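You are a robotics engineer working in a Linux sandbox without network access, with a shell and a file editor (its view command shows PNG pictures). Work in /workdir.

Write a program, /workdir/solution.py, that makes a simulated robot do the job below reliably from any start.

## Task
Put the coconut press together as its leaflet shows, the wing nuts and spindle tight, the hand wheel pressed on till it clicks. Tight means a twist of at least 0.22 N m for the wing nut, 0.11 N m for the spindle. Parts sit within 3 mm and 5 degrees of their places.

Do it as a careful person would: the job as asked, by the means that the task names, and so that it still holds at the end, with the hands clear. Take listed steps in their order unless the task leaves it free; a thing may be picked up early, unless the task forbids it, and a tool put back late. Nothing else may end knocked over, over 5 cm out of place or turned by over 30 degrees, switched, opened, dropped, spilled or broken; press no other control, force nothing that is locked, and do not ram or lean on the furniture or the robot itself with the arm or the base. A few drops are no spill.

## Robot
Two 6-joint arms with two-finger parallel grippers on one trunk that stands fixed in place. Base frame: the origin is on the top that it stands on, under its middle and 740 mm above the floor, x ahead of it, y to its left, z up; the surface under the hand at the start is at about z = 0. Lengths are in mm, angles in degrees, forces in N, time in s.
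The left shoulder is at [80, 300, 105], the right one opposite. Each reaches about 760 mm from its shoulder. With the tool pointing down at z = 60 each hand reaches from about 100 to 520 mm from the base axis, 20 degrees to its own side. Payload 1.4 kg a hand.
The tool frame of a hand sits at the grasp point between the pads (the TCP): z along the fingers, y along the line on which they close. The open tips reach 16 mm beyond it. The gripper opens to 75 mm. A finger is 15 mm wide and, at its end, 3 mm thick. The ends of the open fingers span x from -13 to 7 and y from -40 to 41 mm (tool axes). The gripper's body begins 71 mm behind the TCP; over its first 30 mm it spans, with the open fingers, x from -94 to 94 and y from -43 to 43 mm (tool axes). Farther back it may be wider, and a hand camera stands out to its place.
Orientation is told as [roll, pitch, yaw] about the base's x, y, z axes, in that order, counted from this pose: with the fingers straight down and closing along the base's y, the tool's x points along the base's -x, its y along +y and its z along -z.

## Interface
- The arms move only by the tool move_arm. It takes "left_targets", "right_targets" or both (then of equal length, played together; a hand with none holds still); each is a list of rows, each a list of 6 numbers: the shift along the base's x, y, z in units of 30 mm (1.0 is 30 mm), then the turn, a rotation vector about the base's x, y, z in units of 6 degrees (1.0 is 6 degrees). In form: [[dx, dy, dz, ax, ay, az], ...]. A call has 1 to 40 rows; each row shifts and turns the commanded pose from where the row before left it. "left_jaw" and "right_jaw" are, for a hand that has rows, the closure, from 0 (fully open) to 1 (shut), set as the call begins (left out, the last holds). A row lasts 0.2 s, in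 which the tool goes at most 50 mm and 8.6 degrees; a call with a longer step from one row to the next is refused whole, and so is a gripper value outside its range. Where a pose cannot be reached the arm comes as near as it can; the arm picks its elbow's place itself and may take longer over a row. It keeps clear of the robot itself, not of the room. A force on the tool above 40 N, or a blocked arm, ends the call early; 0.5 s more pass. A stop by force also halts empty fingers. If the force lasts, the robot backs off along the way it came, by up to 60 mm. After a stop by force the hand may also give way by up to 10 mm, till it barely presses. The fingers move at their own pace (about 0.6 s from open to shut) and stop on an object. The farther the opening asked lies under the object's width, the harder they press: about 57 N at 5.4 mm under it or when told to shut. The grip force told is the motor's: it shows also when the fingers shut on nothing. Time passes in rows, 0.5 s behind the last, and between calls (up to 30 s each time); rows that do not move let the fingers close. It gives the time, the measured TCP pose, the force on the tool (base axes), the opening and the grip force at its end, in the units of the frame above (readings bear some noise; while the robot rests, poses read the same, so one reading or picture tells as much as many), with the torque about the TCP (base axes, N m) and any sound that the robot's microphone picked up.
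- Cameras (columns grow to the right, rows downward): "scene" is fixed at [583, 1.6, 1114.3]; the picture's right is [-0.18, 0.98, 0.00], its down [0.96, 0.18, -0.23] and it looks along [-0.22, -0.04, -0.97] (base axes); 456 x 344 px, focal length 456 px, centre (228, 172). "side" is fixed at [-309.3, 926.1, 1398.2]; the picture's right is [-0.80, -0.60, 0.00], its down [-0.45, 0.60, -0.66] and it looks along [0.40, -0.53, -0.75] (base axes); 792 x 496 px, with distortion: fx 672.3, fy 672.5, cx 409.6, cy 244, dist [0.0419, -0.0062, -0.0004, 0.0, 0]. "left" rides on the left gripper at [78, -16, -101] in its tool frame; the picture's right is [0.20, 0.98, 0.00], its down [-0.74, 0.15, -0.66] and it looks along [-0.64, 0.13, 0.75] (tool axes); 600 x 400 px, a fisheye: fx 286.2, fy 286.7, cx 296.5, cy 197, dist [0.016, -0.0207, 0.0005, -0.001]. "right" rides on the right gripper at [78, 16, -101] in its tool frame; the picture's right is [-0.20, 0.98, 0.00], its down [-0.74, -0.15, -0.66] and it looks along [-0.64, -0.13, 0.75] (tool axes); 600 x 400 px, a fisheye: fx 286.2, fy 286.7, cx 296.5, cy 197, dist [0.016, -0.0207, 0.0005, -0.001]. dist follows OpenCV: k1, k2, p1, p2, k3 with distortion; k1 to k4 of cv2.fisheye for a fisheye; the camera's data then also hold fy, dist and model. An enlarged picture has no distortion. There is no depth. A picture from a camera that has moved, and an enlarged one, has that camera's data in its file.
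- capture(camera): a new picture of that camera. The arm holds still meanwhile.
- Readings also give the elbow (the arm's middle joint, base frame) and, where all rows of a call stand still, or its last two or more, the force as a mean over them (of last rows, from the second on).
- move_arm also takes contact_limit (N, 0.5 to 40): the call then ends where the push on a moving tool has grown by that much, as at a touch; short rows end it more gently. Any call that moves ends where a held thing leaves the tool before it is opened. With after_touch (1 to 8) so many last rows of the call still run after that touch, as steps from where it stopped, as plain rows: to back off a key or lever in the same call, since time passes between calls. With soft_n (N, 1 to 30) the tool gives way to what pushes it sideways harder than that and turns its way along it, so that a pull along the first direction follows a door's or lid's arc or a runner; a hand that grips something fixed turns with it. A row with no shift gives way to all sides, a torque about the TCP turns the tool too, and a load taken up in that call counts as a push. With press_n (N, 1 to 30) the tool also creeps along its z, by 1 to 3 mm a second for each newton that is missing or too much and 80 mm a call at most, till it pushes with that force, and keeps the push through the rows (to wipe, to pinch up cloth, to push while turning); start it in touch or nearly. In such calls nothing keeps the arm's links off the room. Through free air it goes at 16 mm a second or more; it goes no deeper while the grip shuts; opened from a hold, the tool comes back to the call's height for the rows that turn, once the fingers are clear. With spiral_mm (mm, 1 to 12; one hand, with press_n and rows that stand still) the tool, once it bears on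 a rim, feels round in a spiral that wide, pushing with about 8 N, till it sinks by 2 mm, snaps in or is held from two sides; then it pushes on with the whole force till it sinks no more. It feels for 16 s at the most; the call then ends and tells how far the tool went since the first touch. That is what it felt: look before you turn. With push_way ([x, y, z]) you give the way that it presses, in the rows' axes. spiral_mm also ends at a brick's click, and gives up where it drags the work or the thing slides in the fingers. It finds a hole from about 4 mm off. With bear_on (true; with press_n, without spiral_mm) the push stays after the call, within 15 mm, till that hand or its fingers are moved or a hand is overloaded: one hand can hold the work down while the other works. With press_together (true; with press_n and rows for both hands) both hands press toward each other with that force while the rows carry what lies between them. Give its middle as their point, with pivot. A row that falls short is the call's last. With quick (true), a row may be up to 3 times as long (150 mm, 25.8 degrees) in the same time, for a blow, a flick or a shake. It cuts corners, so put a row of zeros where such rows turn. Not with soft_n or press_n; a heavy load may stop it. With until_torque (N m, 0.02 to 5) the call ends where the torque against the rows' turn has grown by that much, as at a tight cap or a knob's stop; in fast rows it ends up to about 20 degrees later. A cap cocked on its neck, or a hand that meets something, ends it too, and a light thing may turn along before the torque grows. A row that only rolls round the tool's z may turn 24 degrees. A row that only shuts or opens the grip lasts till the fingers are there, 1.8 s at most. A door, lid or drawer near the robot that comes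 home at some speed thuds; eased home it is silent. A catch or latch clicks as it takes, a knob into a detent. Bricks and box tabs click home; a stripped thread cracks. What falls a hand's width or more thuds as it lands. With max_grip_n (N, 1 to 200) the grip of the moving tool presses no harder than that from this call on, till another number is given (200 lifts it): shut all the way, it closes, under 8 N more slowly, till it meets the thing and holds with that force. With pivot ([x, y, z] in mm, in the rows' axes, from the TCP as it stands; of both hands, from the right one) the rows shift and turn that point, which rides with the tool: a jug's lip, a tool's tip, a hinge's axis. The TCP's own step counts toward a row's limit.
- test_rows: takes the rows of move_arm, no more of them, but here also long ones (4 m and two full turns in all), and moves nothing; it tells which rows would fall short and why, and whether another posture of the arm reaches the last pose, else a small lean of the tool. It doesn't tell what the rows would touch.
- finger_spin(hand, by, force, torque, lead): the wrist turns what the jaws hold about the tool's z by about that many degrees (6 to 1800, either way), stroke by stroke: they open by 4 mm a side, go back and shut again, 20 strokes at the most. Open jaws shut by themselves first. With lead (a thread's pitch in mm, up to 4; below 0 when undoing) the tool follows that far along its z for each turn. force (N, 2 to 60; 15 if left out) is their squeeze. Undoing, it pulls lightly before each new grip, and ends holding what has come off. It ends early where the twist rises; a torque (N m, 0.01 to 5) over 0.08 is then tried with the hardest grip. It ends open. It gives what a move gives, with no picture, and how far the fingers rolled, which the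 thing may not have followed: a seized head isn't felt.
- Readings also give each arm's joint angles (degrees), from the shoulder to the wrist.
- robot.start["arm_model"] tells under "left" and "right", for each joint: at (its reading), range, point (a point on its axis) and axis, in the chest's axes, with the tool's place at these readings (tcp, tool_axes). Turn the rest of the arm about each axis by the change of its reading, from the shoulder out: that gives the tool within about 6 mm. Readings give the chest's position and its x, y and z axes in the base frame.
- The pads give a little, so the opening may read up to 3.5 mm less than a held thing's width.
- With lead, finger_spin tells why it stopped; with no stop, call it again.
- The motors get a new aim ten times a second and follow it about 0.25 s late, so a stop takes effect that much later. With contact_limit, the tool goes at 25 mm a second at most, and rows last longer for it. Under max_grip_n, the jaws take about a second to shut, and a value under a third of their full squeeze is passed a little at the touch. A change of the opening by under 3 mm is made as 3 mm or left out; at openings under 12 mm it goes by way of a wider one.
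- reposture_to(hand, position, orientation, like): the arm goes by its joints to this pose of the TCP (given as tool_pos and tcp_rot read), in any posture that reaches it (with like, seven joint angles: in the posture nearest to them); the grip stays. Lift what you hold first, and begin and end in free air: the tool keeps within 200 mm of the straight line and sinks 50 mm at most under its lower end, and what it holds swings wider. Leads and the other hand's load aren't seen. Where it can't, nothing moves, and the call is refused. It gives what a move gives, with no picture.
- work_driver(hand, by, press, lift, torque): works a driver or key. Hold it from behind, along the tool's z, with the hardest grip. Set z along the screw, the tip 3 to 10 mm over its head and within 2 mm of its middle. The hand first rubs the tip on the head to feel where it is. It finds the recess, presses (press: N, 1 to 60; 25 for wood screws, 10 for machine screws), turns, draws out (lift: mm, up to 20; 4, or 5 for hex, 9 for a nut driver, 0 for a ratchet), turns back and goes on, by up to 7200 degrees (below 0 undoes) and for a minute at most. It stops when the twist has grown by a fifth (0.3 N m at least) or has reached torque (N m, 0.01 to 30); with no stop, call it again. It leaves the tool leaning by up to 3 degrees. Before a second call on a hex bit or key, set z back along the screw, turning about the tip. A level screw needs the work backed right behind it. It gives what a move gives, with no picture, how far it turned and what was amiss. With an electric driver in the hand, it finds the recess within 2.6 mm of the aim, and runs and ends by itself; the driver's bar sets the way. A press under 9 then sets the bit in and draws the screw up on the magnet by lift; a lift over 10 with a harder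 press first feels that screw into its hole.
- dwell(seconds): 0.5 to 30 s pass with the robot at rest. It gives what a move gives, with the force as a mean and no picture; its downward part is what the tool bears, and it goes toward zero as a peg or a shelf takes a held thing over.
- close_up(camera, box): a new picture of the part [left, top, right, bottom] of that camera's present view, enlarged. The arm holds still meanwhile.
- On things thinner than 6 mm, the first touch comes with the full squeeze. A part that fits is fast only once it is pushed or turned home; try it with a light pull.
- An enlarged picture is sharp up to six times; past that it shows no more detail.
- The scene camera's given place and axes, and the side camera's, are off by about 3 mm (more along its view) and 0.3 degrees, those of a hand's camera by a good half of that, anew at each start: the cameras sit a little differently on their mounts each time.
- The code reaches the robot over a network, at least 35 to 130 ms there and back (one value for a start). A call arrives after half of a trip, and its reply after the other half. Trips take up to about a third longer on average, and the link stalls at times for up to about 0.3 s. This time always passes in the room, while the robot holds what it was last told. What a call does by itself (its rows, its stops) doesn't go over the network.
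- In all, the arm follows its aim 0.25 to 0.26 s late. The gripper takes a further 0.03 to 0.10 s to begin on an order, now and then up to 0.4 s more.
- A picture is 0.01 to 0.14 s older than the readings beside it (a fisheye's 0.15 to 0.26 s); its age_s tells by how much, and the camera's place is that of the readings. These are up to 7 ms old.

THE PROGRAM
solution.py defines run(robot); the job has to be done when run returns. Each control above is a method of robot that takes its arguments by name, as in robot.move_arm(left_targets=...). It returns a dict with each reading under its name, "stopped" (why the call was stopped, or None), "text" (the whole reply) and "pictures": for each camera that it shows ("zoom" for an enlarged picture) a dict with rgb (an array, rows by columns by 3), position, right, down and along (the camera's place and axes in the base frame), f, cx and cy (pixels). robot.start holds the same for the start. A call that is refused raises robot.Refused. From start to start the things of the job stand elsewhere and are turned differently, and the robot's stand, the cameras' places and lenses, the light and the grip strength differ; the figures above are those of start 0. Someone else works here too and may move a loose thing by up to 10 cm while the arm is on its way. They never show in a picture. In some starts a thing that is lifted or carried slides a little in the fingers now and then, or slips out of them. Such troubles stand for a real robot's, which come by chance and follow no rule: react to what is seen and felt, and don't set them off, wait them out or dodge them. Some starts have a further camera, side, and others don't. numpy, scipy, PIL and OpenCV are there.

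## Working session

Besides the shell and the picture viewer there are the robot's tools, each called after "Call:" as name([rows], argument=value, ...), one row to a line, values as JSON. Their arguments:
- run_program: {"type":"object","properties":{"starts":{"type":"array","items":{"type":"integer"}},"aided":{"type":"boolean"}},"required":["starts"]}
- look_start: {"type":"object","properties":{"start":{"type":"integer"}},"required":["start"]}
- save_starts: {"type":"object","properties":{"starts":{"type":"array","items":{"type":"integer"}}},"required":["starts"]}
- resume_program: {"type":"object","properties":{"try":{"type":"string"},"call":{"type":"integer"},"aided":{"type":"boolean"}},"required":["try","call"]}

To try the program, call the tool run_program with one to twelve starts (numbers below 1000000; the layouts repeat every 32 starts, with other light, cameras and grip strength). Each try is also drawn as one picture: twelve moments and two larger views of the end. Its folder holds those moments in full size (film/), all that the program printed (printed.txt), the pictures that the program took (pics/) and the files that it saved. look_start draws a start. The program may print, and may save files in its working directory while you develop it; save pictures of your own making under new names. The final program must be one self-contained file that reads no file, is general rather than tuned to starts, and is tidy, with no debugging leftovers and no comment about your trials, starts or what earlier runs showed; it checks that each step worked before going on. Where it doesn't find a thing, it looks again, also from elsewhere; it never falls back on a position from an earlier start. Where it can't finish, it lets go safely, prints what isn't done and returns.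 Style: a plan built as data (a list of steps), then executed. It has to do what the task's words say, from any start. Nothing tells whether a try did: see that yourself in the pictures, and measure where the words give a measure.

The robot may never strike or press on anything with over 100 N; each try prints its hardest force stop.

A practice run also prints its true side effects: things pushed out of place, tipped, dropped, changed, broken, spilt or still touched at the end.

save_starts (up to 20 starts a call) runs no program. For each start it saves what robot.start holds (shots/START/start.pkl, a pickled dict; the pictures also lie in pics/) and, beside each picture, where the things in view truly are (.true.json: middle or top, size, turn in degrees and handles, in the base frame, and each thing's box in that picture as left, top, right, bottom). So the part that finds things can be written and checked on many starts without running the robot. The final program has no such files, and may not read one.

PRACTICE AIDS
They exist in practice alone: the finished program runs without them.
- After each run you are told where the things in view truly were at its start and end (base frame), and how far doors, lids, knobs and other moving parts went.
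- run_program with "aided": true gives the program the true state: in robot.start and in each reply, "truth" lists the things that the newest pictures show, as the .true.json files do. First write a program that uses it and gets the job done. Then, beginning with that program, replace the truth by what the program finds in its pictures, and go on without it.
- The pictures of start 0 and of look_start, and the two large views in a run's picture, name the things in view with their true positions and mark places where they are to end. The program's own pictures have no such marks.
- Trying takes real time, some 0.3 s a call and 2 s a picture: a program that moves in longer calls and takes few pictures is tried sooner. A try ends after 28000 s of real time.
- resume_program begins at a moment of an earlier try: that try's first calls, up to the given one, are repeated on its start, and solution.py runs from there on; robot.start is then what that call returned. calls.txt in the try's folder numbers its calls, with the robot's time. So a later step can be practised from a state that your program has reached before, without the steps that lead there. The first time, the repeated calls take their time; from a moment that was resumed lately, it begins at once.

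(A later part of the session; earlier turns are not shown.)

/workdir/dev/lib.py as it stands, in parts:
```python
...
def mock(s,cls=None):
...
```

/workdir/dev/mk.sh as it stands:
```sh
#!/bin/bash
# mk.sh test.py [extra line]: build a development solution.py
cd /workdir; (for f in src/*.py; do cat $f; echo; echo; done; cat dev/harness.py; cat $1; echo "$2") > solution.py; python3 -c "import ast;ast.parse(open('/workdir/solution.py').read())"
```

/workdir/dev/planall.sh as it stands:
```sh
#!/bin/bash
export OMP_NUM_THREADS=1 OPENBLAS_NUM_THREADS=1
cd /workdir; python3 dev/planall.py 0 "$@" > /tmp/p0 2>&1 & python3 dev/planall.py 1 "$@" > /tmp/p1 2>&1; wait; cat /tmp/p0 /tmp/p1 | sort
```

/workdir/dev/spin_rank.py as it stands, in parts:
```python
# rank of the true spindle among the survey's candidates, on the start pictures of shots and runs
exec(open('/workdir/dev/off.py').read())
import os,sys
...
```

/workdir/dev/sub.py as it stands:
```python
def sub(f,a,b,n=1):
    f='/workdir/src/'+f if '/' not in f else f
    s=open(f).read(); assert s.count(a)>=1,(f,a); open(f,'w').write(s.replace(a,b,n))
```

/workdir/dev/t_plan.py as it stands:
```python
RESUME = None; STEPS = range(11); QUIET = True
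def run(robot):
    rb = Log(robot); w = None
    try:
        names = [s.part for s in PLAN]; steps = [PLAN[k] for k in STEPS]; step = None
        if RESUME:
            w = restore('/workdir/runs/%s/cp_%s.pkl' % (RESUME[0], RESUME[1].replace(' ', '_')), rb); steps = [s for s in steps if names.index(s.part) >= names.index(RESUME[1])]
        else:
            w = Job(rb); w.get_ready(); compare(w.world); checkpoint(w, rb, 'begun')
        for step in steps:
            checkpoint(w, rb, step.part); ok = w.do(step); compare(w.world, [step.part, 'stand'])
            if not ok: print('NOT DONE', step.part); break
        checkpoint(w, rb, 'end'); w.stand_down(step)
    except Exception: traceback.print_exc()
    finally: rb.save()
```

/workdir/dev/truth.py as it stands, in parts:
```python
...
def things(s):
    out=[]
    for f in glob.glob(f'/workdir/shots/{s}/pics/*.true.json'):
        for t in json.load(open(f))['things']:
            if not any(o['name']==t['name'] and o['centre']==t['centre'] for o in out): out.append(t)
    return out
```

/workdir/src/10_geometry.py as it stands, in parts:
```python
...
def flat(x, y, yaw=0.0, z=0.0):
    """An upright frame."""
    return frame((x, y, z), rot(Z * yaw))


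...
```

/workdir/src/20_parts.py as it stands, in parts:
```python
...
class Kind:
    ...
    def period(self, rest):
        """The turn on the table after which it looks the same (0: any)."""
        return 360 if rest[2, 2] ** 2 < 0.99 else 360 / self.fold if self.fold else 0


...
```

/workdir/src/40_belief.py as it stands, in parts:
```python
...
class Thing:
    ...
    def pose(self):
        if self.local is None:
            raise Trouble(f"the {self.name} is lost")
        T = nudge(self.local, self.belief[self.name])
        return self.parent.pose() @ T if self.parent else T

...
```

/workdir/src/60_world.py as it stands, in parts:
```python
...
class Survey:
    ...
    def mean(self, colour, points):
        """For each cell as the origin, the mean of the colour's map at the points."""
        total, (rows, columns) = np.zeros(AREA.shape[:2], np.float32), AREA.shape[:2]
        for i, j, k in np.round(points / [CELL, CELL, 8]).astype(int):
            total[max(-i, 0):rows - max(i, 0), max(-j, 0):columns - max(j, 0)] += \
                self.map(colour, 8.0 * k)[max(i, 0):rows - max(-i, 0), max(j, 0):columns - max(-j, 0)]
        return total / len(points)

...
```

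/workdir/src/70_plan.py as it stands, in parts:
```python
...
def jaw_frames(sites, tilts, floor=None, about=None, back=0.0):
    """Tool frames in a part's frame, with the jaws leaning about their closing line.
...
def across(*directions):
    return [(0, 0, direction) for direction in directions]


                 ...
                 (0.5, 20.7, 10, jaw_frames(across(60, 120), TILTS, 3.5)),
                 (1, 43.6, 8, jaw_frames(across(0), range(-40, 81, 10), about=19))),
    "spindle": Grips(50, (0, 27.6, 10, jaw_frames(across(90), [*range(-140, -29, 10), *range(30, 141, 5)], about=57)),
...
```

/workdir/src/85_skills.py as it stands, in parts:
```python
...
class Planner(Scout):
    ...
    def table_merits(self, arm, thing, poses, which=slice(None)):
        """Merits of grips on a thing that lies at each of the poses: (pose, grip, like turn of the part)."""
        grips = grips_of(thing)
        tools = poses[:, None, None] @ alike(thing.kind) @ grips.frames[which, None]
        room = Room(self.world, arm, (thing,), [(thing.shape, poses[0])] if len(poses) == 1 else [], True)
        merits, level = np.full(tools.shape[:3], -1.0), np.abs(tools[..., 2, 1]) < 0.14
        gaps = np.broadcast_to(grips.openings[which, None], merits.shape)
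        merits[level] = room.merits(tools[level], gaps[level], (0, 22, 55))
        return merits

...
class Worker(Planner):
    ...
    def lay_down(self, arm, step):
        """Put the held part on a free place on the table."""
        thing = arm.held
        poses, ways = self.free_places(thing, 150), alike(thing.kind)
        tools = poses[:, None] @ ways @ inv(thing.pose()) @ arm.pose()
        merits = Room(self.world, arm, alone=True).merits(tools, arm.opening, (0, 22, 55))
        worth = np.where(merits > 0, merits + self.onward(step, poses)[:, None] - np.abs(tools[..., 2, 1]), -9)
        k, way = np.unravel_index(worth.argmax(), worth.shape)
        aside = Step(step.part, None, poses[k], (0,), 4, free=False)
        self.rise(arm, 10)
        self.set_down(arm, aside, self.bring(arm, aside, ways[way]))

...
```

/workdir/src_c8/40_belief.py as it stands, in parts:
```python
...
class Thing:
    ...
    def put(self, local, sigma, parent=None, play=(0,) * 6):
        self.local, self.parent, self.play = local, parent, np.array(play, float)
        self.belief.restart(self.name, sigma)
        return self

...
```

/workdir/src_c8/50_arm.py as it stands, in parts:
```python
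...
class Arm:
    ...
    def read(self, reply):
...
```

View /tmp/m.png

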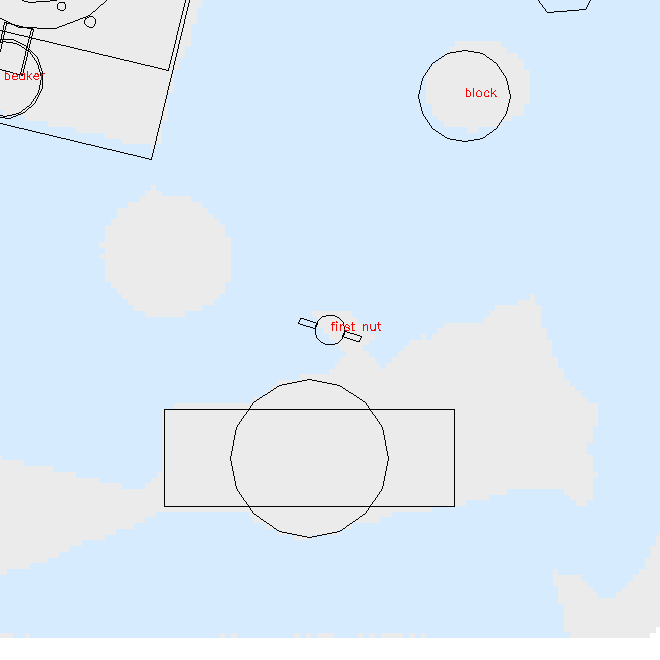

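```bash
cd /workdir && cat > /tmp/e.py <<'E'
exec(open('/workdir/dev/sub.py').read())
sub('85_skills.py','gaps[level], (0, 22, 55))','gaps[level], (0, 22, 44))')
sub('85_skills.py','arm.opening, (0, 22, 55))','arm.opening, (0, 22, 44))')
sub('70_plan.py','jaw_frames(across(0), range(-40, 81, 10), about=19)','jaw_frames(across(0), range(-50, 61, 5), about=19)')
E
python3 /tmp/e.py; cat > dev/holes.py <<'E'
# where a lone part has no grip: share of yaws, by distance and bearing from the right arm's base
exec(open('/workdir/dev/off.py').read())
w=mock(2); W=w.world
for n,t in W.things.items():
    if n!='leaflet': t.local=None
W['leaflet'].put(flat(900,0),[1]*6); W.top[:]=1
arm=w.arms[1]
for name in sys.argv[1:]:
    th=W[name]; rest=th.kind.rests[0]; print(name)
    for bearing in (0,-60,100):
        row=[]
        for r in (80,90,100,110,125,140,160,200,480,510,530,550,570,590,610,630,650,670):
            ok=[]
            for yaw in (np.arange(0,th.kind.period(rest),th.kind.period(rest)/18) if th.kind.period(rest) else [0]):
                p=arm.base[:2]+r*np.array([np.cos(np.radians(bearing)),np.sin(np.radians(bearing))])
                th.put(flat(*p,yaw)@rest,[1]*6); ok.append(w.table_merits(arm,th,th.pose()[None]).max()>0)
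            row.append('%d:%d'%(r,100*np.mean(ok)))
        print('  ',bearing,' '.join(row))
    th.local=None
E
time python3 dev/holes.py 'first nut' spindle wheel crossbar beaker piston sieve bag cylinder
```

```text
first nut
   0 80:16 90:83 100:100 110:100 125:100 140:100 160:100 200:100 480:100 510:100 530:100 550:100 570:100 590:100 610:100 630:66 650:27 670:16
   -60 80:0 90:0 100:5 110:55 125:100 140:100 160:100 200:100 480:100 510:100 530:100 550:100 570:100 590:100 610:100 630:66 650:27 670:16
   100 80:0 90:0 100:0 110:0 125:0 140:94 160:100 200:100 480:0 510:0 530:0 550:0 570:0 590:0 610:0 630:0 650:0 670:0
spindle
   0 80:61 90:88 100:100 110:100 125:100 140:100 160:100 200:100 480:100 510:88 530:77 550:77 570:77 590:55 610:55 630:33 650:22 670:0
   -60 80:0 90:16 100:38 110:77 125:94 140:100 160:100 200:100 480:100 510:77 530:77 550:66 570:66 590:50 610:44 630:33 650:22 670:0
   100 80:0 90:0 100:0 110:5 125:38 140:50 160:55 200:77 480:0 510:0 530:0 550:0 570:0 590:0 610:0 630:0 650:0 670:0
wheel
   0 80:100 90:100 100:100 110:100 125:100 140:100 160:100 200:100 480:100 510:100 530:100 550:100 570:100 590:100 610:100 630:100 650:100 670:77
   -60 80:0 90:0 100:66 110:100 125:100 140:100 160:100 200:100 480:100 510:100 530:100 550:100 570:100 590:100 610:100 630:100 650:100 670:77
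   100 80:0 90:0 100:0 110:0 125:0 140:5 160:100 200:100 480:0 510:0 530:0 550:0 570:0 590:0 610:0 630:0 650:0 670:0
crossbar
   0 80:100 90:100 100:100 110:100 125:100 140:100 160:100 200:100 480:100 510:100 530:100 550:100 570:100 590:100 610:100 630:100 650:100 670:94
   -60 80:0 90:0 100:0 110:100 125:100 140:100 160:100 200:100 480:100 510:100 530:100 550:100 570:100 590:100 610:100 630:100 650:100 670:94
   100 80:0 90:0 100:0 110:0 125:0 140:100 160:100 200:100 480:0 510:0 530:0 550:0 570:0 590:0 610:0 630:0 650:0 670:0
beaker
   0 80:100 90:100 100:100 110:100 125:100 140:100 160:100 200:100 480:100 510:100 530:100 550:100 570:100 590:100 610:100 630:100 650:100 670:0
   -60 80:0 90:0 100:100 110:100 125:100 140:100 160:100 200:100 480:100 510:100 530:100 550:100 570:100 590:100 610:100 630:100 650:100 670:0
   100 80:0 90:0 100:0 110:0 125:0 140:0 160:100 200:100 480:0 510:0 530:0 550:0 570:0 590:0 610:0 630:0 650:0 670:0
piston
   0 80:100 90:100 100:100 110:100 125:100 140:100 160:100 200:100 480:100 510:100 530:100 550:100 570:100 590:100 610:100 630:100 650:100 670:0
   -60 80:0 90:0 100:0 110:100 125:100 140:100 160:100 200:100 480:100 510:100 530:100 550:100 570:100 590:100 610:100 630:100 650:100 670:0
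   100 80:0 90:0 100:0 110:0 125:0 140:100 160:100 200:100 480:0 510:0 530:0 550:0 570:0 590:0 610:0 630:0 650:0 670:0
sieve
   0 80:100 90:100 100:100 110:100 125:100 140:100 160:100 200:100 480:100 510:100 530:100 550:100 570:100 590:100 610:100 630:100 650:100 670:100
   -60 80:0 90:0 100:0 110:0 125:100 140:100 160:100 200:100 480:100 510:100 530:100 550:100 570:100 590:100 610:100 630:100 650:100 670:100
   100 80:0 90:0 100:0 110:0 125:0 140:100 160:100 200:100 480:0 510:0 530:0 550:0 570:0 590:0 610:0 630:0 650:0 670:0
bag
   0 80:100 90:100 100:100 110:100 125:100 140:100 160:100 200:100 480:100 510:100 530:100 550:100 570:100 590:100 610:100 630:100 650:100 670:100
   -60 80:0 90:0 100:100 110:100 125:100 140:100 160:100 200:100 480:100 510:100 530:100 550:100 570:100 590:100 610:100 630:100 650:100 670:100
   100 80:0 90:0 100:0 110:0 125:0 140:100 160:100 200:100 480:0 510:0 530:0 550:0 570:0 590:0 610:0 630:0 650:0 670:0
cylinder
   0 80:100 90:100 100:100 110:100 125:100 140:100 160:100 200:100 480:100 510:100 530:100 550:100 570:100 590:100 610:100 630:100 650:100 670:0
   -60 80:100 90:100 100:100 110:100 125:100 140:100 160:100 200:100 480:100 510:100 530:100 550:100 570:100 590:100 610:100 630:100 650:100 670:0
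   100 80:100 90:100 100:100 110:100 125:100 140:100 160:100 200:100 480:0 510:0 530:0 550:0 570:0 590:0 610:0 630:0 650:0 670:0
real	0m38.496s
user	0m38.312s
sys	0m0.078s
```

```bash
cd /workdir && time dev/planall.sh 030,031 2>&1 | cut -c1-150
```

```text
030_start44 12 whe:0.0/r3.0>3.1 3s
030_start45 13 spi:2.0 2s
030_start46 14 pan:0.0/r3.2>3.2 sec:0.0/r3.1>3.2 whe:0.0/r1.7>3.1 4s
030_start47 15  2s
030_start48 16 fir:0.0/r3.1>3.2 spi:0.0/r1.5>3.1 4s
030_start49 17 pan:2.0 sec:0.0/r3.1>3.1 spi:0.0/r2.7>3.0 4s
030_start50 18 sec:0.0/r3.1>3.2 spi:2.1 whe:2.0 3s
030_start51 19 bea:2.1 sec:0.0/r3.1>3.2 3s
030_start52 20 spi:1.6/r3.0>3.1 3s
030_start53 21 spi:1.3/r2.1>3.1 3s
030_start54 22 fir:0.0/r2.3>3.0 spi:0.0/r3.0>3.1 whe:1.7 4s
030_start55 23 bea:? cro:? spi:? 2s
031_start56 24 fir:0.0/r0.7>3.1 spi:0.0/r2.6>3.0 3s
031_start57 25 fir:0.0/r2.5>3.1 spi:0.0/r0.8>3.1 3s
031_start58 26 whe:2.0 1s
031_start59 27 sec:1.8 whe:2.2 1s
031_start60 28 fir:1.7 spi:0.0/r2.3>3.0 2s
031_start61 29  1s
031_start62 30 pan:2.0 fir:0.0/r3.1>3.1 2s
031_start63 31 pan:0.0/r3.2>3.2 sec:1.5/r3.1>3.2 spi:0.0/r3.0>3.1 4s
031_start64 0 fir:0.0/r2.0>3.2 whe:1.2/r3.0>3.1 4s
031_start65 1 bea:? fir:0.0/r1.4>3.1 spi:0.0/r2.9>3.1 3s
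031_start66 2 spi:? 1s
031_start67 3 sec:0.0/r3.1>3.1 2s
real	0m35.235s
user	1m3.674s
sys	0m0.783s
```

```bash
cd /workdir && dev/mk.sh dev/t_plan.py
```

```text
(no output)
```

Call:
run_program(starts=[68,69,70,71,72,73,74,75,88,96,78,80], aided=true)

```text
start 68: the program ran to its end; ended at 1388 s after 928 calls; force stops 0; side effects: none; picture: runs/032_start68/film.png
truly, at the start (base frame, mm): press stand middle [341.0, -133.0, 91.0], turned -93.0 degrees; drip pan middle [178.0, 89.0, 10.0], turned -87.0 degrees; sieve disc middle [237.0, 240.0, 11.0], turned 87.0 degrees; pulp bag middle [532.0, 278.0, 33.0], turned 36.0 degrees; press cylinder middle [359.0, 111.0, 44.0], turned -115.0 degrees; piston middle [359.0, -433.0, 23.0], turned -175.0 degrees; crossbar middle [593.0, -439.0, 11.0], turned -92.0 degrees; enamel beaker middle [410.0, -331.0, 19.0], turned 180.0 degrees; wing nut middle [297.0, -530.0, 12.0], turned -95.0 degrees; wing nut middle [378.0, -518.0, 12.0], turned -8.0 degrees; spindle middle [254.0, -302.0, 12.0], turned -116.0 degrees; hand wheel middle [85.0, -472.0, 13.0], turned -68.0 degrees; locking peg middle [460.0, 425.0, 46.0], turned 90.0 degrees; spindle block middle [260.0, -410.0, 14.0], turned 90.0 degrees; cross divider middle [290.0, 416.0, 35.0], turned 0.0 degrees; locking peg middle [460.0, 475.0, 46.0], turned 90.0 degrees
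truly, at the end (base frame, mm): press stand middle [341.0, -133.0, 91.0], turned -93.0 degrees; drip pan middle [353.0, -133.0, 62.0], turned -93.0 degrees; sieve disc middle [369.0, -134.0, 67.0], turned 9.0 degrees; pulp bag middle [369.0, -133.0, 94.0], turned -40.0 degrees; press cylinder middle [368.0, -134.0, 100.0], turned -132.0 degrees; piston middle [368.0, -135.0, 130.0], turned -174.0 degrees; crossbar middle [368.0, -135.0, 167.0], turned -93.0 degrees; enamel beaker middle [265.0, -129.0, 27.0], turned 73.0 degrees; wing nut middle [373.0, -44.0, 180.0], turned 41.0 degrees; wing nut middle [363.0, -224.0, 180.0], turned 12.0 degrees; spindle middle [368.0, -135.0, 193.0], turned -107.0 degrees; hand wheel middle [368.0, -135.0, 233.0], turned 123.0 degrees; cross divider middle [290.0, 542.0, 35.0], turned 0.0 degrees; cross divider middle [290.0, 500.0, 35.0], turned 0.0 degrees; end wall middle [290.0, 584.0, 35.0], turned 0.0 degrees; end wall middle [290.0, 458.0, 35.0], turned 0.0 degrees
truly, parts that move: floor fan vanes turns from 0 (shut) to 180 (open) degrees: 0 at the start, 0 to 0 on the way, 0 at the end
{'capture': (66, 66), 'close_up': (399, 357), 'move_arm': (452, 1911), 'test_rows': (11, 2)} real 2453 cpu 87 sim 1388.0

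start 69: the program ran to its end; ended at 1456 s after 993 calls; force stops 0; side effects: none; picture: runs/032_start69/film.png
truly, at the start (base frame, mm): press stand middle [332.0, 38.0, 91.0], turned 96.0 degrees; drip pan middle [301.0, 251.0, 10.0], turned -89.0 degrees; sieve disc middle [227.0, 443.0, 11.0], turned 172.0 degrees; pulp bag middle [405.0, 445.0, 33.0], turned 171.0 degrees; press cylinder middle [490.0, 291.0, 44.0], turned -86.0 degrees; piston middle [208.0, -171.0, 23.0], turned 95.0 degrees; crossbar middle [496.0, -201.0, 11.0], turned -90.0 degrees; enamel beaker middle [350.0, -137.0, 19.0], turned 5.0 degrees; wing nut middle [387.0, -275.0, 12.0], turned 87.0 degrees; wing nut middle [469.0, -349.0, 12.0], turned 116.0 degrees; spindle middle [599.0, -207.0, 12.0], turned 1.0 degrees; hand wheel middle [323.0, -364.0, 13.0], turned -175.0 degrees; spindle block middle [310.0, -260.0, 14.0], turned 90.0 degrees; cross divider middle [340.0, 566.0, 35.0], turned 0.0 degrees; locking peg middle [510.0, 575.0, 46.0], turned 90.0 degrees; press leaflet middle [644.0, 75.0, 133.0], turned -90.0 degrees
truly, at the end (base frame, mm): press stand middle [332.0, 38.0, 91.0], turned 96.0 degrees; drip pan middle [321.0, 37.0, 62.0], turned 96.0 degrees; sieve disc middle [306.0, 36.0, 67.0], turned 12.0 degrees; pulp bag middle [306.0, 36.0, 94.0], turned 102.0 degrees; press cylinder middle [305.0, 35.0, 100.0], turned -114.0 degrees; piston middle [305.0, 35.0, 130.0], turned -169.0 degrees; crossbar middle [306.0, 36.0, 167.0], turned -84.0 degrees; enamel beaker middle [409.0, 46.0, 27.0], turned 11.0 degrees; wing nut middle [297.0, 125.0, 180.0], turned 79.0 degrees; wing nut middle [314.0, -54.0, 180.0], turned -130.0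 degrees; spindle middle [306.0, 36.0, 193.0], turned -102.0 degrees; hand wheel middle [306.0, 36.0, 233.0], turned -112.0 degrees; spindle block middle [310.0, -260.0, 14.0], turned 90.0 degrees; floor fan vanes middle [268.0, -682.0, 250.0], turned to 0.0 degrees (shut 0.0, open 180.0); cross divider middle [340.0, 566.0, 35.0], turned 0.0 degrees; end wall middle [340.0, 608.0, 35.0], turned 0.0 degrees
truly, parts that move: floor fan vanes turns from 0 (shut) to 180 (open) degrees: 0 at the start, 0 to 0 on the way, 0 at the end
cylinder: things are not as they were at the cylinder
crossbar: the arm was stopped: stopped in row 6 (right hand): the held thing left the tool; the commanded pose is now the measured one
{'capture': (82, 81), 'close_up': (430, 383), 'move_arm': (468, 1876), 'test_rows': (13, 2)} real 2472 cpu 100 sim 1455.5

start 70: the program ran to its end; ended at 1395 s after 946 calls; force stops 0; side effects: none; picture: runs/032_start70/film.png
truly, at the start (base frame, mm): press stand middle [319.0, 37.0, 91.0], turned -100.0 degrees; drip pan middle [269.0, 265.0, 10.0], turned -90.0 degrees; sieve disc middle [256.0, 436.0, 11.0], turned 130.0 degrees; pulp bag middle [389.0, 412.0, 33.0], turned 118.0 degrees; press cylinder middle [424.0, 270.0, 44.0], turned -101.0 degrees; piston middle [243.0, -168.0, 23.0], turned -88.0 degrees; crossbar middle [480.0, -230.0, 11.0], turned -90.0 degrees; enamel beaker middle [381.0, -157.0, 19.0], turned -136.0 degrees; wing nut middle [152.0, -148.0, 12.0], turned -178.0 degrees; wing nut middle [413.0, -294.0, 12.0], turned 0.0 degrees; spindle middle [344.0, -340.0, 12.0], turned -49.0 degrees; hand wheel middle [191.0, -376.0, 13.0], turned -113.0 degrees; spindle block middle [260.0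, -260.0, 14.0], turned 90.0 degrees; press leaflet middle [594.0, 75.0, 133.0], turned -90.0 degrees; locking peg middle [460.0, 575.0, 46.0], turned 90.0 degrees; cross divider middle [290.0, 566.0, 35.0], turned 0.0 degrees
truly, at the end (base frame, mm): press stand middle [319.0, 37.0, 91.0], turned -100.0 degrees; drip pan middle [328.0, 36.0, 62.0], turned -101.0 degrees; sieve disc middle [345.0, 33.0, 67.0], turned 42.0 degrees; pulp bag middle [345.0, 32.0, 94.0], turned 58.0 degrees; press cylinder middle [344.0, 32.0, 100.0], turned -78.0 degrees; piston middle [345.0, 32.0, 130.0], turned -51.0 degrees; crossbar middle [344.0, 33.0, 167.0], turned -100.0 degrees; enamel beaker middle [243.0, 50.0, 27.0], turned -131.0 degrees; wing nut middle [329.0, -56.0, 180.0], turned -130.0 degrees; wing nut middle [360.0, 121.0, 180.0], turned 35.0 degrees; spindle middle [344.0, 33.0, 193.0], turned -87.0 degrees; hand wheel middle [344.0, 33.0, 233.0], turned 4.0 degrees; cross divider middle [290.0, 566.0, 35.0], turned 0.0 degrees; spindle block middle [260.0, -260.0, 14.0], turned 90.0 degrees; end wall middle [290.0, 608.0, 35.0], turned 0.0 degrees; cross divider middle [290.0, 650.0, 35.0], turned 0.0 degrees
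truly, parts that move: floor fan vanes turns from 0 (shut) to 180 (open) degrees: 0 at the start, 0 to 0 on the way, 0 at the end
{'capture': (60, 58), 'close_up': (415, 369), 'move_arm': (460, 1781), 'test_rows': (11, 2)} real 2329 cpu 89 sim 1394.8

start 71: the program ran to its end; ended at 1375 s after 913 calls; force stops 0; side effects: none; picture: runs/032_start71/film.png
truly, at the start (base frame, mm): press stand middle [356.0, -253.0, 91.0], turned 101.0 degrees; drip pan middle [322.0, -31.0, 10.0], turned -91.0 degrees; sieve disc middle [309.0, 145.0, 11.0], turned 175.0 degrees; pulp bag middle [423.0, 166.0, 33.0], turned 175.0 degrees; press cylinder middle [474.0, -22.0, 44.0], turned -85.0 degrees; piston middle [113.0, -465.0, 23.0], turned 44.0 degrees; crossbar middle [576.0, -578.0, 11.0], turned -127.0 degrees; enamel beaker middle [349.0, -462.0, 19.0], turned -130.0 degrees; wing nut middle [448.0, -457.0, 12.0], turned -160.0 degrees; wing nut middle [214.0, -598.0, 12.0], turned -112.0 degrees; spindle middle [150.0, -579.0, 12.0], turned -2.0 degrees; hand wheel middle [445.0, -614.0, 13.0], turned 117.0 degrees; end wall middle [340.0, 308.0, 35.0], turned 0.0 degrees; cross divider middle [340.0, 266.0, 35.0], turned 0.0 degrees; cross divider middle [340.0, 350.0, 35.0], turned 0.0 degrees; locking peg middle [510.0, 275.0, 46.0], turned 90.0 degrees
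truly, at the end (base frame, mm): press stand middle [356.0, -253.0, 91.0], turned 101.0 degrees; drip pan middle [347.0, -254.0, 62.0], turned 101.0 degrees; sieve disc middle [331.0, -257.0, 67.0], turned 126.0 degrees; pulp bag middle [331.0, -258.0, 94.0], turned 129.0 degrees; press cylinder middle [331.0, -258.0, 100.0], turned -104.0 degrees; piston middle [331.0, -257.0, 130.0], turned 45.0 degrees; crossbar middle [331.0, -258.0, 167.0], turned -79.0 degrees; enamel beaker middle [432.0, -238.0, 27.0], turned -119.0 degrees; wing nut middle [347.0, -346.0, 180.0], turned 176.0 degrees; wing nut middle [313.0, -169.0, 180.0], turned 27.0 degrees; spindle middle [331.0, -258.0, 193.0], turned -140.0 degrees; hand wheel middle [331.0, -258.0, 233.0], turned -122.0 degrees; press leaflet middle [644.0, -225.0, 133.0], turned -90.0 degrees; end wall middle [340.0, 434.0, 35.0], turned 0.0 degrees; cross divider middle [340.0, 392.0, 35.0], turned 0.0 degrees; cross divider middle [340.0, 350.0, 35.0], turned 0.0 degrees
truly, parts that move: floor fan vanes turns from 0 (shut) to 180 (open) degrees: 0 at the start, 0 to 0 on the way, 0 at the end
{'capture': (62, 64), 'close_up': (412, 385), 'move_arm': (428, 1805), 'test_rows': (11, 2)} real 2402 cpu 101 sim 1375.1

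start 72: the program ran to its end; ended at 1690 s after 1037 calls; force stops 0; side effects: none; picture: runs/032_start72/film.png
truly, at the start (base frame, mm): press stand middle [412.0, -47.0, 91.0], turned -85.0 degrees; drip pan middle [269.0, 198.0, 10.0], turned -84.0 degrees; sieve disc middle [282.0, 362.0, 11.0], turned 81.0 degrees; pulp bag middle [479.0, 291.0, 33.0], turned -77.0 degrees; press cylinder middle [463.0, 156.0, 44.0], turned -92.0 degrees; piston middle [205.0, -181.0, 23.0], turned -79.0 degrees; crossbar middle [528.0, -368.0, 11.0], turned 169.0 degrees; enamel beaker middle [535.0, -470.0, 19.0], turned -179.0 degrees; wing nut middle [166.0, -323.0, 12.0], turned -11.0 degrees; wing nut middle [401.0, -231.0, 12.0], turned 111.0 degrees; spindle middle [480.0, -280.0, 12.0], turned -103.0 degrees; hand wheel middle [398.0, -470.0, 13.0], turned 47.0 degrees; spindle block middle [310.0, -360.0, 14.0], turned 90.0 degrees; cross divider middle [340.0, 466.0, 35.0], turned 0.0 degrees; locking peg middle [510.0, 475.0, 46.0], turned 90.0 degrees; end wall middle [340.0, 508.0, 35.0], turned 0.0 degrees
truly, at the end (base frame, mm): press stand middle [412.0, -47.0, 91.0], turned -85.0 degrees; drip pan middle [423.0, -47.0, 62.0], turned -86.0 degrees; sieve disc middle [439.0, -46.0, 67.0], turned -8.0 degrees; pulp bag middle [439.0, -46.0, 94.0], turned -177.0 degrees; press cylinder middle [438.0, -45.0, 100.0], turned -34.0 degrees; piston middle [439.0, -45.0, 130.0], turned -134.0 degrees; crossbar middle [438.0, -45.0, 167.0], turned -85.0 degrees; enamel beaker middle [336.0, -54.0, 27.0], turned -158.0 degrees; wing nut middle [432.0, 44.0, 180.0], turned -128.0 degrees; wing nut middle [446.0, -135.0, 180.0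], turned 36.0 degrees; spindle middle [438.0, -45.0, 193.0], turned 137.0 degrees; hand wheel middle [438.0, -45.0, 233.0], turned 80.0 degrees; end wall middle [340.0, 508.0, 35.0], turned 0.0 degrees; cross divider middle [340.0, 550.0, 35.0], turned 0.0 degrees; cross divider middle [340.0, 466.0, 35.0], turned 0.0 degrees; cross divider middle [340.0, 592.0, 35.0], turned 0.0 degrees
truly, parts that move: floor fan vanes turns from 0 (shut) to 180 (open) degrees: 0 at the start, 0 to 0 on the way, 0 at the end
beaker: the beaker does not sit right
sieve: the arm was stopped: stopped in row 7 (left hand): the held thing left the tool; the commanded pose is now the measured one
bag: the arm was stopped: stopped in row 6 (left hand): the held thing left the tool; the commanded pose is now the measured one
bag: the arm was stopped: stopped in row 5 (left hand): the held thing left the tool; the commanded pose is now the measured one
{'capture': (95, 95), 'close_up': (431, 408), 'move_arm': (495, 2008), 'test_rows': (16, 3)} real 2685 cpu 127 sim 1689.8

start 73: the program ran to its end; ended at 1375 s after 902 calls; force stops 0; side effects: none; picture: runs/032_start73/film.png
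truly, at the start (base frame, mm): press stand middle [338.0, -273.0, 91.0], turned -93.0 degrees; drip pan middle [277.0, -62.0, 10.0], turned -83.0 degrees; sieve disc middle [156.0, 97.0, 11.0], turned 36.0 degrees; pulp bag middle [504.0, 122.0, 33.0], turned -92.0 degrees; press cylinder middle [363.0, 93.0, 44.0], turned -89.0 degrees; piston middle [409.0, -506.0, 23.0], turned 89.0 degrees; crossbar middle [516.0, -517.0, 11.0], turned -90.0 degrees; enamel beaker middle [242.0, -465.0, 19.0], turned -35.0 degrees; wing nut middle [651.0, -466.0, 12.0], turned 28.0 degrees; wing nut middle [395.0, -594.0, 12.0], turned -35.0 degrees; spindle middle [145.0, -531.0, 12.0], turned -180.0 degrees; hand wheel middle [313.0, -682.0, 13.0], turned -162.0 degrees; end wall middle [340.0, 308.0, 35.0], turned 0.0 degrees; cross divider middle [340.0, 266.0, 35.0], turned 0.0 degrees; cross divider middle [340.0, 350.0, 35.0], turned 0.0 degrees; locking peg middle [510.0, 275.0, 46.0], turned 90.0 degrees
truly, at the end (base frame, mm): press stand middle [338.0, -273.0, 91.0], turned -93.0 degrees; drip pan middle [348.0, -274.0, 62.0], turned -92.0 degrees; sieve disc middle [365.0, -274.0, 67.0], turned -10.0 degrees; pulp bag middle [364.0, -274.0, 94.0], turned 177.0 degrees; press cylinder middle [364.0, -275.0, 100.0], turned -124.0 degrees; piston middle [363.0, -275.0, 130.0], turned 57.0 degrees; crossbar middle [364.0, -274.0, 167.0], turned -93.0 degrees; enamel beaker middle [261.0, -270.0, 27.0], turned -53.0 degrees; wing nut middle [360.0, -364.0, 180.0], turned 13.0 degrees; wing nut middle [369.0, -184.0, 180.0], turned 19.0 degrees; spindle middle [364.0, -274.0, 193.0], turned 178.0 degrees; hand wheel middle [364.0, -274.0, 233.0], turned -163.0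 degrees; press leaflet middle [618.0, -178.0, 133.0], turned -94.0 degrees; end wall middle [340.0, 434.0, 35.0], turned 0.0 degrees; cross divider middle [340.0, 392.0, 35.0], turned 0.0 degrees
truly, parts that move: floor fan vanes turns from 0 (shut) to 180 (open) degrees: 0 at the start, 0 to 0 on the way, 0 at the end
sieve: things are not as they were at the sieve
{'capture': (72, 70), 'close_up': (383, 321), 'move_arm': (436, 1863), 'test_rows': (11, 2)} real 2368 cpu 83 sim 1375.4

start 74: the program ran to its end; ended at 1304 s after 867 calls; force stops 0; side effects: none; picture: runs/032_start74/film.png
truly, at the start (base frame, mm): press stand middle [333.0, -149.0, 91.0], turned -11.0 degrees; drip pan middle [319.0, 65.0, 10.0], turned -90.0 degrees; sieve disc middle [152.0, 191.0, 11.0], turned -53.0 degrees; pulp bag middle [504.0, 271.0, 33.0], turned -173.0 degrees; press cylinder middle [465.0, 123.0, 44.0], turned -91.0 degrees; piston middle [263.0, -351.0, 23.0], turned -109.0 degrees; crossbar middle [580.0, -455.0, 11.0], turned -52.0 degrees; enamel beaker middle [419.0, -439.0, 19.0], turned 5.0 degrees; wing nut middle [578.0, -577.0, 12.0], turned 179.0 degrees; wing nut middle [424.0, -311.0, 12.0], turned 163.0 degrees; spindle middle [190.0, -546.0, 12.0], turned 178.0 degrees; hand wheel middle [397.0, -525.0, 13.0], turned -124.0 degrees; cross divider middle [340.0, 366.0, 35.0], turned 0.0 degrees; locking peg middle [510.0, 375.0, 46.0], turned 90.0 degrees; end wall middle [340.0, 408.0, 35.0], turned 0.0 degrees; locking peg middle [510.0, 425.0, 46.0], turned 90.0 degrees
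truly, at the end (base frame, mm): press stand middle [333.0, -149.0, 91.0], turned -11.0 degrees; drip pan middle [335.0, -139.0, 62.0], turned -12.0 degrees; sieve disc middle [339.0, -123.0, 67.0], turned -110.0 degrees; pulp bag middle [339.0, -122.0, 94.0], turned 129.0 degrees; press cylinder middle [338.0, -123.0, 100.0], turned -79.0 degrees; piston middle [338.0, -123.0, 130.0], turned -98.0 degrees; crossbar middle [337.0, -123.0, 167.0], turned -11.0 degrees; enamel beaker middle [318.0, -225.0, 27.0], turned 69.0 degrees; wing nut middle [249.0, -106.0, 180.0], turned -134.0 degrees; wing nut middle [426.0, -140.0, 180.0], turned -175.0 degrees; spindle middle [337.0, -123.0, 213.0], turned -147.0 degrees; hand wheel middle [397.0, -525.0, 13.0], turned -124.0 degrees; end wall middle [340.0, 534.0, 35.0], turned 0.0 degrees; cross divider middle [340.0, 492.0, 35.0], turned 0.0 degrees; cross divider middle [340.0, 450.0, 35.0], turned 0.0 degrees; end wall middle [340.0, 408.0, 35.0], turned 0.0 degrees
truly, parts that move: floor fan vanes turns from 0 (shut) to 180 (open) degrees: 0 at the start, 0 to 0 on the way, 0 at the end
spindle: out of reach
spindle: out of reach
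spindle: out of reach
spindle: out of reach
spindle: out of reach
spindle: out of reach
spindle: out of reach
NOT DONE spindle
{'capture': (65, 68), 'close_up': (400, 408), 'move_arm': (392, 1521), 'test_rows': (10, 2)} real 2124 cpu 96 sim 1303.9

start 75: the program ran to its end; ended at 1566 s after 1081 calls; force stops 0; side effects: none; picture: runs/032_start75/film.png
truly, at the start (base frame, mm): press stand middle [368.0, -256.0, 91.0], turned -90.0 degrees; drip pan middle [217.0, -50.0, 10.0], turned -85.0 degrees; sieve disc middle [253.0, 157.0, 11.0], turned -2.0 degrees; pulp bag middle [414.0, 152.0, 33.0], turned -10.0 degrees; press cylinder middle [510.0, 13.0, 44.0], turned 169.0 degrees; piston middle [121.0, -475.0, 23.0], turned 44.0 degrees; crossbar middle [474.0, -667.0, 11.0], turned -9.0 degrees; enamel beaker middle [328.0, -445.0, 19.0], turned -142.0 degrees; wing nut middle [437.0, -429.0, 12.0], turned -5.0 degrees; wing nut middle [397.0, -583.0, 12.0], turned 164.0 degrees; spindle middle [176.0, -206.0, 12.0], turned 157.0 degrees; hand wheel middle [642.0, -603.0, 13.0], turned 34.0 degrees; end wall middle [340.0, 308.0, 35.0], turned 0.0 degrees; cross divider middle [340.0, 266.0, 35.0], turned 0.0 degrees; cross divider middle [340.0, 350.0, 35.0], turned 0.0 degrees; locking peg middle [510.0, 275.0, 46.0], turned 90.0 degrees
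truly, at the end (base frame, mm): press stand middle [368.0, -256.0, 91.0], turned -90.0 degrees; drip pan middle [379.0, -255.0, 62.0], turned -90.0 degrees; sieve disc middle [395.0, -255.0, 67.0], turned -62.0 degrees; pulp bag middle [394.0, -254.0, 94.0], turned -74.0 degrees; press cylinder middle [395.0, -256.0, 100.0], turned 174.0 degrees; piston middle [394.0, -255.0, 130.0], turned -122.0 degrees; crossbar middle [394.0, -256.0, 167.0], turned 90.0 degrees; enamel beaker middle [292.0, -255.0, 27.0], turned -141.0 degrees; wing nut middle [395.0, -345.0, 180.0], turned -30.0 degrees; wing nut middle [394.0, -165.0, 180.0], turned -165.0 degrees; spindle middle [394.0, -256.0, 193.0], turned 164.0 degrees; hand wheel middle [642.0, -603.0, 13.0], turned 34.0 degrees; press leaflet middle [608.0, -290.0, 133.0], turned -89.0 degrees; end wall middle [340.0, 434.0, 35.0], turned 0.0 degrees; cross divider middle [340.0, 392.0, 35.0], turned 0.0 degrees; cross divider middle [340.0, 350.0, 35.0], turned 0.0 degrees
pan: the arm was stopped: stopped in row 6 (right hand): the held thing left the tool; the commanded pose is now the measured one
pan: things are not as they were at the pan
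pan: things are not as they were at the pan
pan: things are not as they were at the pan
pan: the arm was stopped: stopped in row 5 (right hand): the held thing left the tool; the commanded pose is now the measured one
piston: things are not as they were at the piston
wheel: no grip takes the wheel to its seat
wheel: no grip takes the wheel to its seat
wheel: no grip takes the wheel to its seat
wheel: no grip takes the wheel to its seat
wheel: no grip takes the wheel to its seat
wheel: no grip takes the wheel to its seat
wheel: no grip takes the wheel to its seat
NOT DONE wheel
{'capture': (133, 130), 'close_up': (449, 409), 'move_arm': (487, 1897), 'test_rows': (12, 3)} real 2628 cpu 146 sim 1566.2

start 88: the program ran to its end; ended at 1629 s after 1075 calls; force stops 0; side effects: none; picture: runs/032_start88/film.png
truly, at the start (base frame, mm): press stand middle [397.0, -106.0, 91.0], turned -103.0 degrees; drip pan middle [339.0, 122.0, 10.0], turned -88.0 degrees; sieve disc middle [327.0, 274.0, 11.0], turned 67.0 degrees; pulp bag middle [455.0, 293.0, 33.0], turned -72.0 degrees; press cylinder middle [579.0, 237.0, 44.0], turned 83.0 degrees; piston middle [194.0, -197.0, 23.0], turned -103.0 degrees; crossbar middle [592.0, -467.0, 11.0], turned 6.0 degrees; enamel beaker middle [432.0, -294.0, 19.0], turned 141.0 degrees; wing nut middle [147.0, -316.0, 12.0], turned -107.0 degrees; wing nut middle [479.0, -383.0, 12.0], turned 5.0 degrees; spindle middle [626.0, -358.0, 12.0], turned -81.0 degrees; hand wheel middle [392.0, -480.0, 13.0], turned -176.0 degrees; cross divider middle [340.0, 416.0, 35.0], turned 0.0 degrees; locking peg middle [510.0, 425.0, 46.0], turned 90.0 degrees; end wall middle [340.0, 458.0, 35.0], turned 0.0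 degrees; spindle block middle [310.0, -410.0, 14.0], turned 90.0 degrees
truly, at the end (base frame, mm): press stand middle [397.0, -106.0, 91.0], turned -103.0 degrees; drip pan middle [407.0, -109.0, 62.0], turned -104.0 degrees; sieve disc middle [423.0, -114.0, 67.0], turned 22.0 degrees; press cylinder middle [423.0, -113.0, 100.0], turned 67.0 degrees; piston middle [423.0, -112.0, 130.0], turned -49.0 degrees; crossbar middle [424.0, -112.0, 167.0], turned 77.0 degrees; enamel beaker middle [323.0, -89.0, 27.0], turned 141.0 degrees; wing nut middle [444.0, -24.0, 180.0], turned -30.0 degrees; wing nut middle [402.0, -200.0, 180.0], turned 31.0 degrees; spindle middle [424.0, -112.0, 193.0], turned 168.0 degrees; hand wheel middle [424.0, -112.0, 233.0], turned -180.0 degrees; cross divider middle [340.0, 500.0, 35.0], turned 0.0 degrees; cross divider middle [340.0, 542.0, 35.0], turned 0.0 degrees; end wall middle [340.0, 458.0, 35.0], turned 0.0 degrees; end wall middle [340.0, 584.0, 35.0], turned 0.0 degrees; cross divider middle [340.0, 416.0, 35.0], turned 0.0 degrees
truly, parts that move: floor fan vanes turns from 0 (shut) to 180 (open) degrees: 0 at the start, 0 to 0 on the way, 0 at the end
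cylinder: the cylinder does not sit right
{'capture': (70, 78), 'close_up': (478, 487), 'move_arm': (513, 2102), 'test_rows': (14, 3)} real 2813 cpu 114 sim 1629.2

start 96: the program ran to its end; ended at 1529 s after 953 calls; force stops 0; side effects: none; picture: runs/032_start96/film.png
truly, at the start (base frame, mm): press stand middle [360.0, -46.0, 91.0], turned -88.0 degrees; drip pan middle [319.0, 173.0, 10.0], turned -87.0 degrees; sieve disc middle [278.0, 321.0, 11.0], turned 144.0 degrees; pulp bag middle [545.0, 313.0, 33.0], turned -112.0 degrees; press cylinder middle [477.0, 151.0, 44.0], turned -4.0 degrees; piston middle [401.0, -257.0, 23.0], turned -3.0 degrees; crossbar middle [514.0, -261.0, 11.0], turned -85.0 degrees; enamel beaker middle [322.0, -446.0, 19.0], turned 90.0 degrees; wing nut middle [418.0, -414.0, 12.0], turned -105.0 degrees; wing nut middle [588.0, -306.0, 12.0], turned -75.0 degrees; spindle middle [185.0, -444.0, 12.0], turned -134.0 degrees; hand wheel middle [173.0, -358.0, 13.0], turned -73.0 degrees; spindle block middle [310.0, -360.0, 14.0], turned 90.0 degrees; cross divider middle [340.0, 466.0, 35.0], turned 0.0 degrees; locking peg middle [510.0, 475.0, 46.0], turned 90.0 degrees; end wall middle [340.0, 508.0, 35.0], turned 0.0 degrees
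truly, at the end (base frame, mm): press stand middle [360.0, -46.0, 91.0], turned -88.0 degrees; drip pan middle [370.0, -46.0, 62.0], turned -87.0 degrees; sieve disc middle [387.0, -45.0, 67.0], turned 102.0 degrees; pulp bag middle [387.0, -46.0, 94.0], turned -156.0 degrees; press cylinder middle [386.0, -45.0, 100.0], turned 9.0 degrees; piston middle [386.0, -46.0, 130.0], turned 15.0 degrees; crossbar middle [386.0, -44.0, 167.0], turned -88.0 degrees; enamel beaker middle [283.0, -49.0, 27.0], turned 97.0 degrees; wing nut middle [383.0, 45.0, 180.0], turned -118.0 degrees; wing nut middle [389.0, -135.0, 180.0], turned 31.0 degrees; spindle middle [386.0, -44.0, 193.0], turned -133.0 degrees; hand wheel middle [386.0, -44.0, 233.0], turned -129.0 degrees; spindle block middle [310.0, -360.0, 14.0], turned 90.0 degrees; end wall middle [340.0, 508.0, 35.0], turned 0.0 degrees; cross divider middle [340.0, 550.0, 35.0], turned 0.0 degrees; cross divider middle [340.0, 466.0, 35.0], turned 0.0 degrees
truly, parts that move: floor fan vanes turns from 0 (shut) to 180 (open) degrees: 0 at the start, 0 to 0 on the way, 0 at the end
{'capture': (71, 73), 'close_up': (419, 406), 'move_arm': (450, 1868), 'test_rows': (13, 2)} real 2501 cpu 109 sim 1529.4

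start 78: the program ran to its end; ended at 1514 s after 993 calls; force stops 0; side effects: none; picture: runs/032_start78/film.png
truly, at the start (base frame, mm): press stand middle [338.0, 52.0, 91.0], turned -93.0 degrees; drip pan middle [226.0, 288.0, 10.0], turned 95.0 degrees; sieve disc middle [168.0, 456.0, 11.0], turned 62.0 degrees; pulp bag middle [476.0, 451.0, 33.0], turned -124.0 degrees; press cylinder middle [393.0, 302.0, 44.0], turned -102.0 degrees; piston middle [118.0, -102.0, 23.0], turned -112.0 degrees; crossbar middle [592.0, -250.0, 11.0], turned -107.0 degrees; enamel beaker middle [383.0, -133.0, 19.0], turned -89.0 degrees; wing nut middle [337.0, -227.0, 12.0], turned -141.0 degrees; wing nut middle [472.0, -236.0, 12.0], turned 11.0 degrees; spindle middle [129.0, 78.0, 12.0], turned 89.0 degrees; hand wheel middle [146.0, -360.0, 13.0], turned 103.0 degrees; spindle block middle [260.0, -260.0, 14.0], turned 90.0 degrees; press leaflet middle [597.0, 92.0, 133.0], turned -90.0 degrees; locking peg middle [460.0, 575.0, 46.0], turned 90.0 degrees; cross divider middle [290.0, 566.0, 35.0], turned 0.0 degrees
truly, at the end (base frame, mm): press stand middle [337.0, 52.0, 91.0], turned -93.0 degrees; drip pan middle [348.0, 51.0, 62.0], turned -93.0 degrees; sieve disc middle [365.0, 50.0, 67.0], turned -16.0 degrees; pulp bag middle [365.0, 50.0, 94.0], turned -158.0 degrees; press cylinder middle [364.0, 51.0, 100.0], turned -115.0 degrees; piston middle [364.0, 51.0, 130.0], turned -21.0 degrees; crossbar middle [365.0, 50.0, 167.0], turned -93.0 degrees; enamel beaker middle [261.0, 56.0, 27.0], turned -77.0 degrees; wing nut middle [359.0, -39.0, 180.0], turned -151.0 degrees; wing nut middle [369.0, 140.0, 180.0],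 turned 163.0 degrees; spindle middle [365.0, 50.0, 193.0], turned -169.0 degrees; hand wheel middle [365.0, 50.0, 233.0], turned -129.0 degrees; cross divider middle [290.0, 566.0, 35.0], turned 0.0 degrees; end wall middle [290.0, 608.0, 35.0], turned 0.0 degrees; cross divider middle [290.0, 650.0, 35.0], turned 0.0 degrees; locking peg middle [460.0, 575.0, 46.0], turned 90.0 degrees
truly, parts that move: floor fan vanes turns from 0 (shut) to 180 (open) degrees: 0 at the start, 0 to 0 on the way, 0 at the end
first nut: things are not as they were at the first nut
{'capture': (79, 80), 'close_up': (433, 420), 'move_arm': (467, 1891), 'test_rows': (14, 3)} real 2529 cpu 106 sim 1514.3

start 80: the program ran to its end; ended at 1564 s after 1026 calls; force stops 0; side effects: none; picture: runs/032_start80/film.png
truly, at the start (base frame, mm): press stand middle [355.0, 57.0, 91.0], turned 97.0 degrees; drip pan middle [312.0, 298.0, 10.0], turned -90.0 degrees; sieve disc middle [292.0, 444.0, 11.0], turned -11.0 degrees; pulp bag middle [459.0, 431.0, 33.0], turned -171.0 degrees; press cylinder middle [479.0, 305.0, 44.0], turned -77.0 degrees; piston middle [151.0, -119.0, 23.0], turned 37.0 degrees; crossbar middle [589.0, -258.0, 11.0], turned 172.0 degrees; enamel beaker middle [303.0, -204.0, 19.0], turned 0.0 degrees; wing nut middle [170.0, -262.0, 12.0], turned -51.0 degrees; wing nut middle [471.0, -117.0, 12.0], turned 93.0 degrees; spindle middle [394.0, -265.0, 12.0], turned 64.0 degrees; hand wheel middle [200.0, -334.0, 13.0], turned 6.0 degrees; spindle block middle [355.0, -292.0, 14.0], turned 80.0 degrees; cross divider middle [340.0, 566.0, 35.0], turned 0.0 degrees; locking peg middle [510.0, 575.0, 46.0], turned 90.0 degrees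; press leaflet middle [644.0, 75.0, 133.0], turned -90.0 degrees
truly, at the end (base frame, mm): press stand middle [355.0, 57.0, 91.0], turned 97.0 degrees; drip pan middle [345.0, 55.0, 62.0], turned 97.0 degrees; sieve disc middle [329.0, 53.0, 67.0], turned 53.0 degrees; press cylinder middle [329.0, 53.0, 100.0], turned -70.0 degrees; piston middle [329.0, 54.0, 130.0], turned 108.0 degrees; crossbar middle [329.0, 54.0, 167.0], turned -83.0 degrees; enamel beaker middle [432.0, 66.0, 27.0], turned 22.0 degrees; wing nut middle [318.0, 143.0, 180.0], turned 63.0 degrees; wing nut middle [340.0, -36.0, 180.0], turned 49.0 degrees; spindle middle [329.0, 54.0, 193.0], turned -173.0 degrees; hand wheel middle [329.0, 54.0, 233.0], turned 84.0 degrees; cross divider middle [340.0, 566.0, 35.0], turned 0.0 degrees; end wall middle [340.0, 608.0, 35.0], turned 0.0 degrees; cross divider middle [340.0, 650.0, 35.0], turned 0.0 degrees; spindle block middle [355.0, -292.0, 14.0], turned 80.0 degrees; cross divider middle [340.0, 692.0, 35.0], turned 0.0 degrees
truly, parts that move: floor fan vanes turns from 0 (shut) to 180 (open) degrees: 0 at the start, 0 to 0 on the way, 0 at the end
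pan: things are not as they were at the pan
first nut: the arm was stopped: stopped in row 6 (right hand): the held thing left the tool; the commanded pose is now the measured one
wheel: things are not as they were at the wheel
{'capture': (82, 84), 'close_up': (454, 429), 'move_arm': (476, 1923), 'test_rows': (14, 3)} real 2580 cpu 107 sim 1563.6
```

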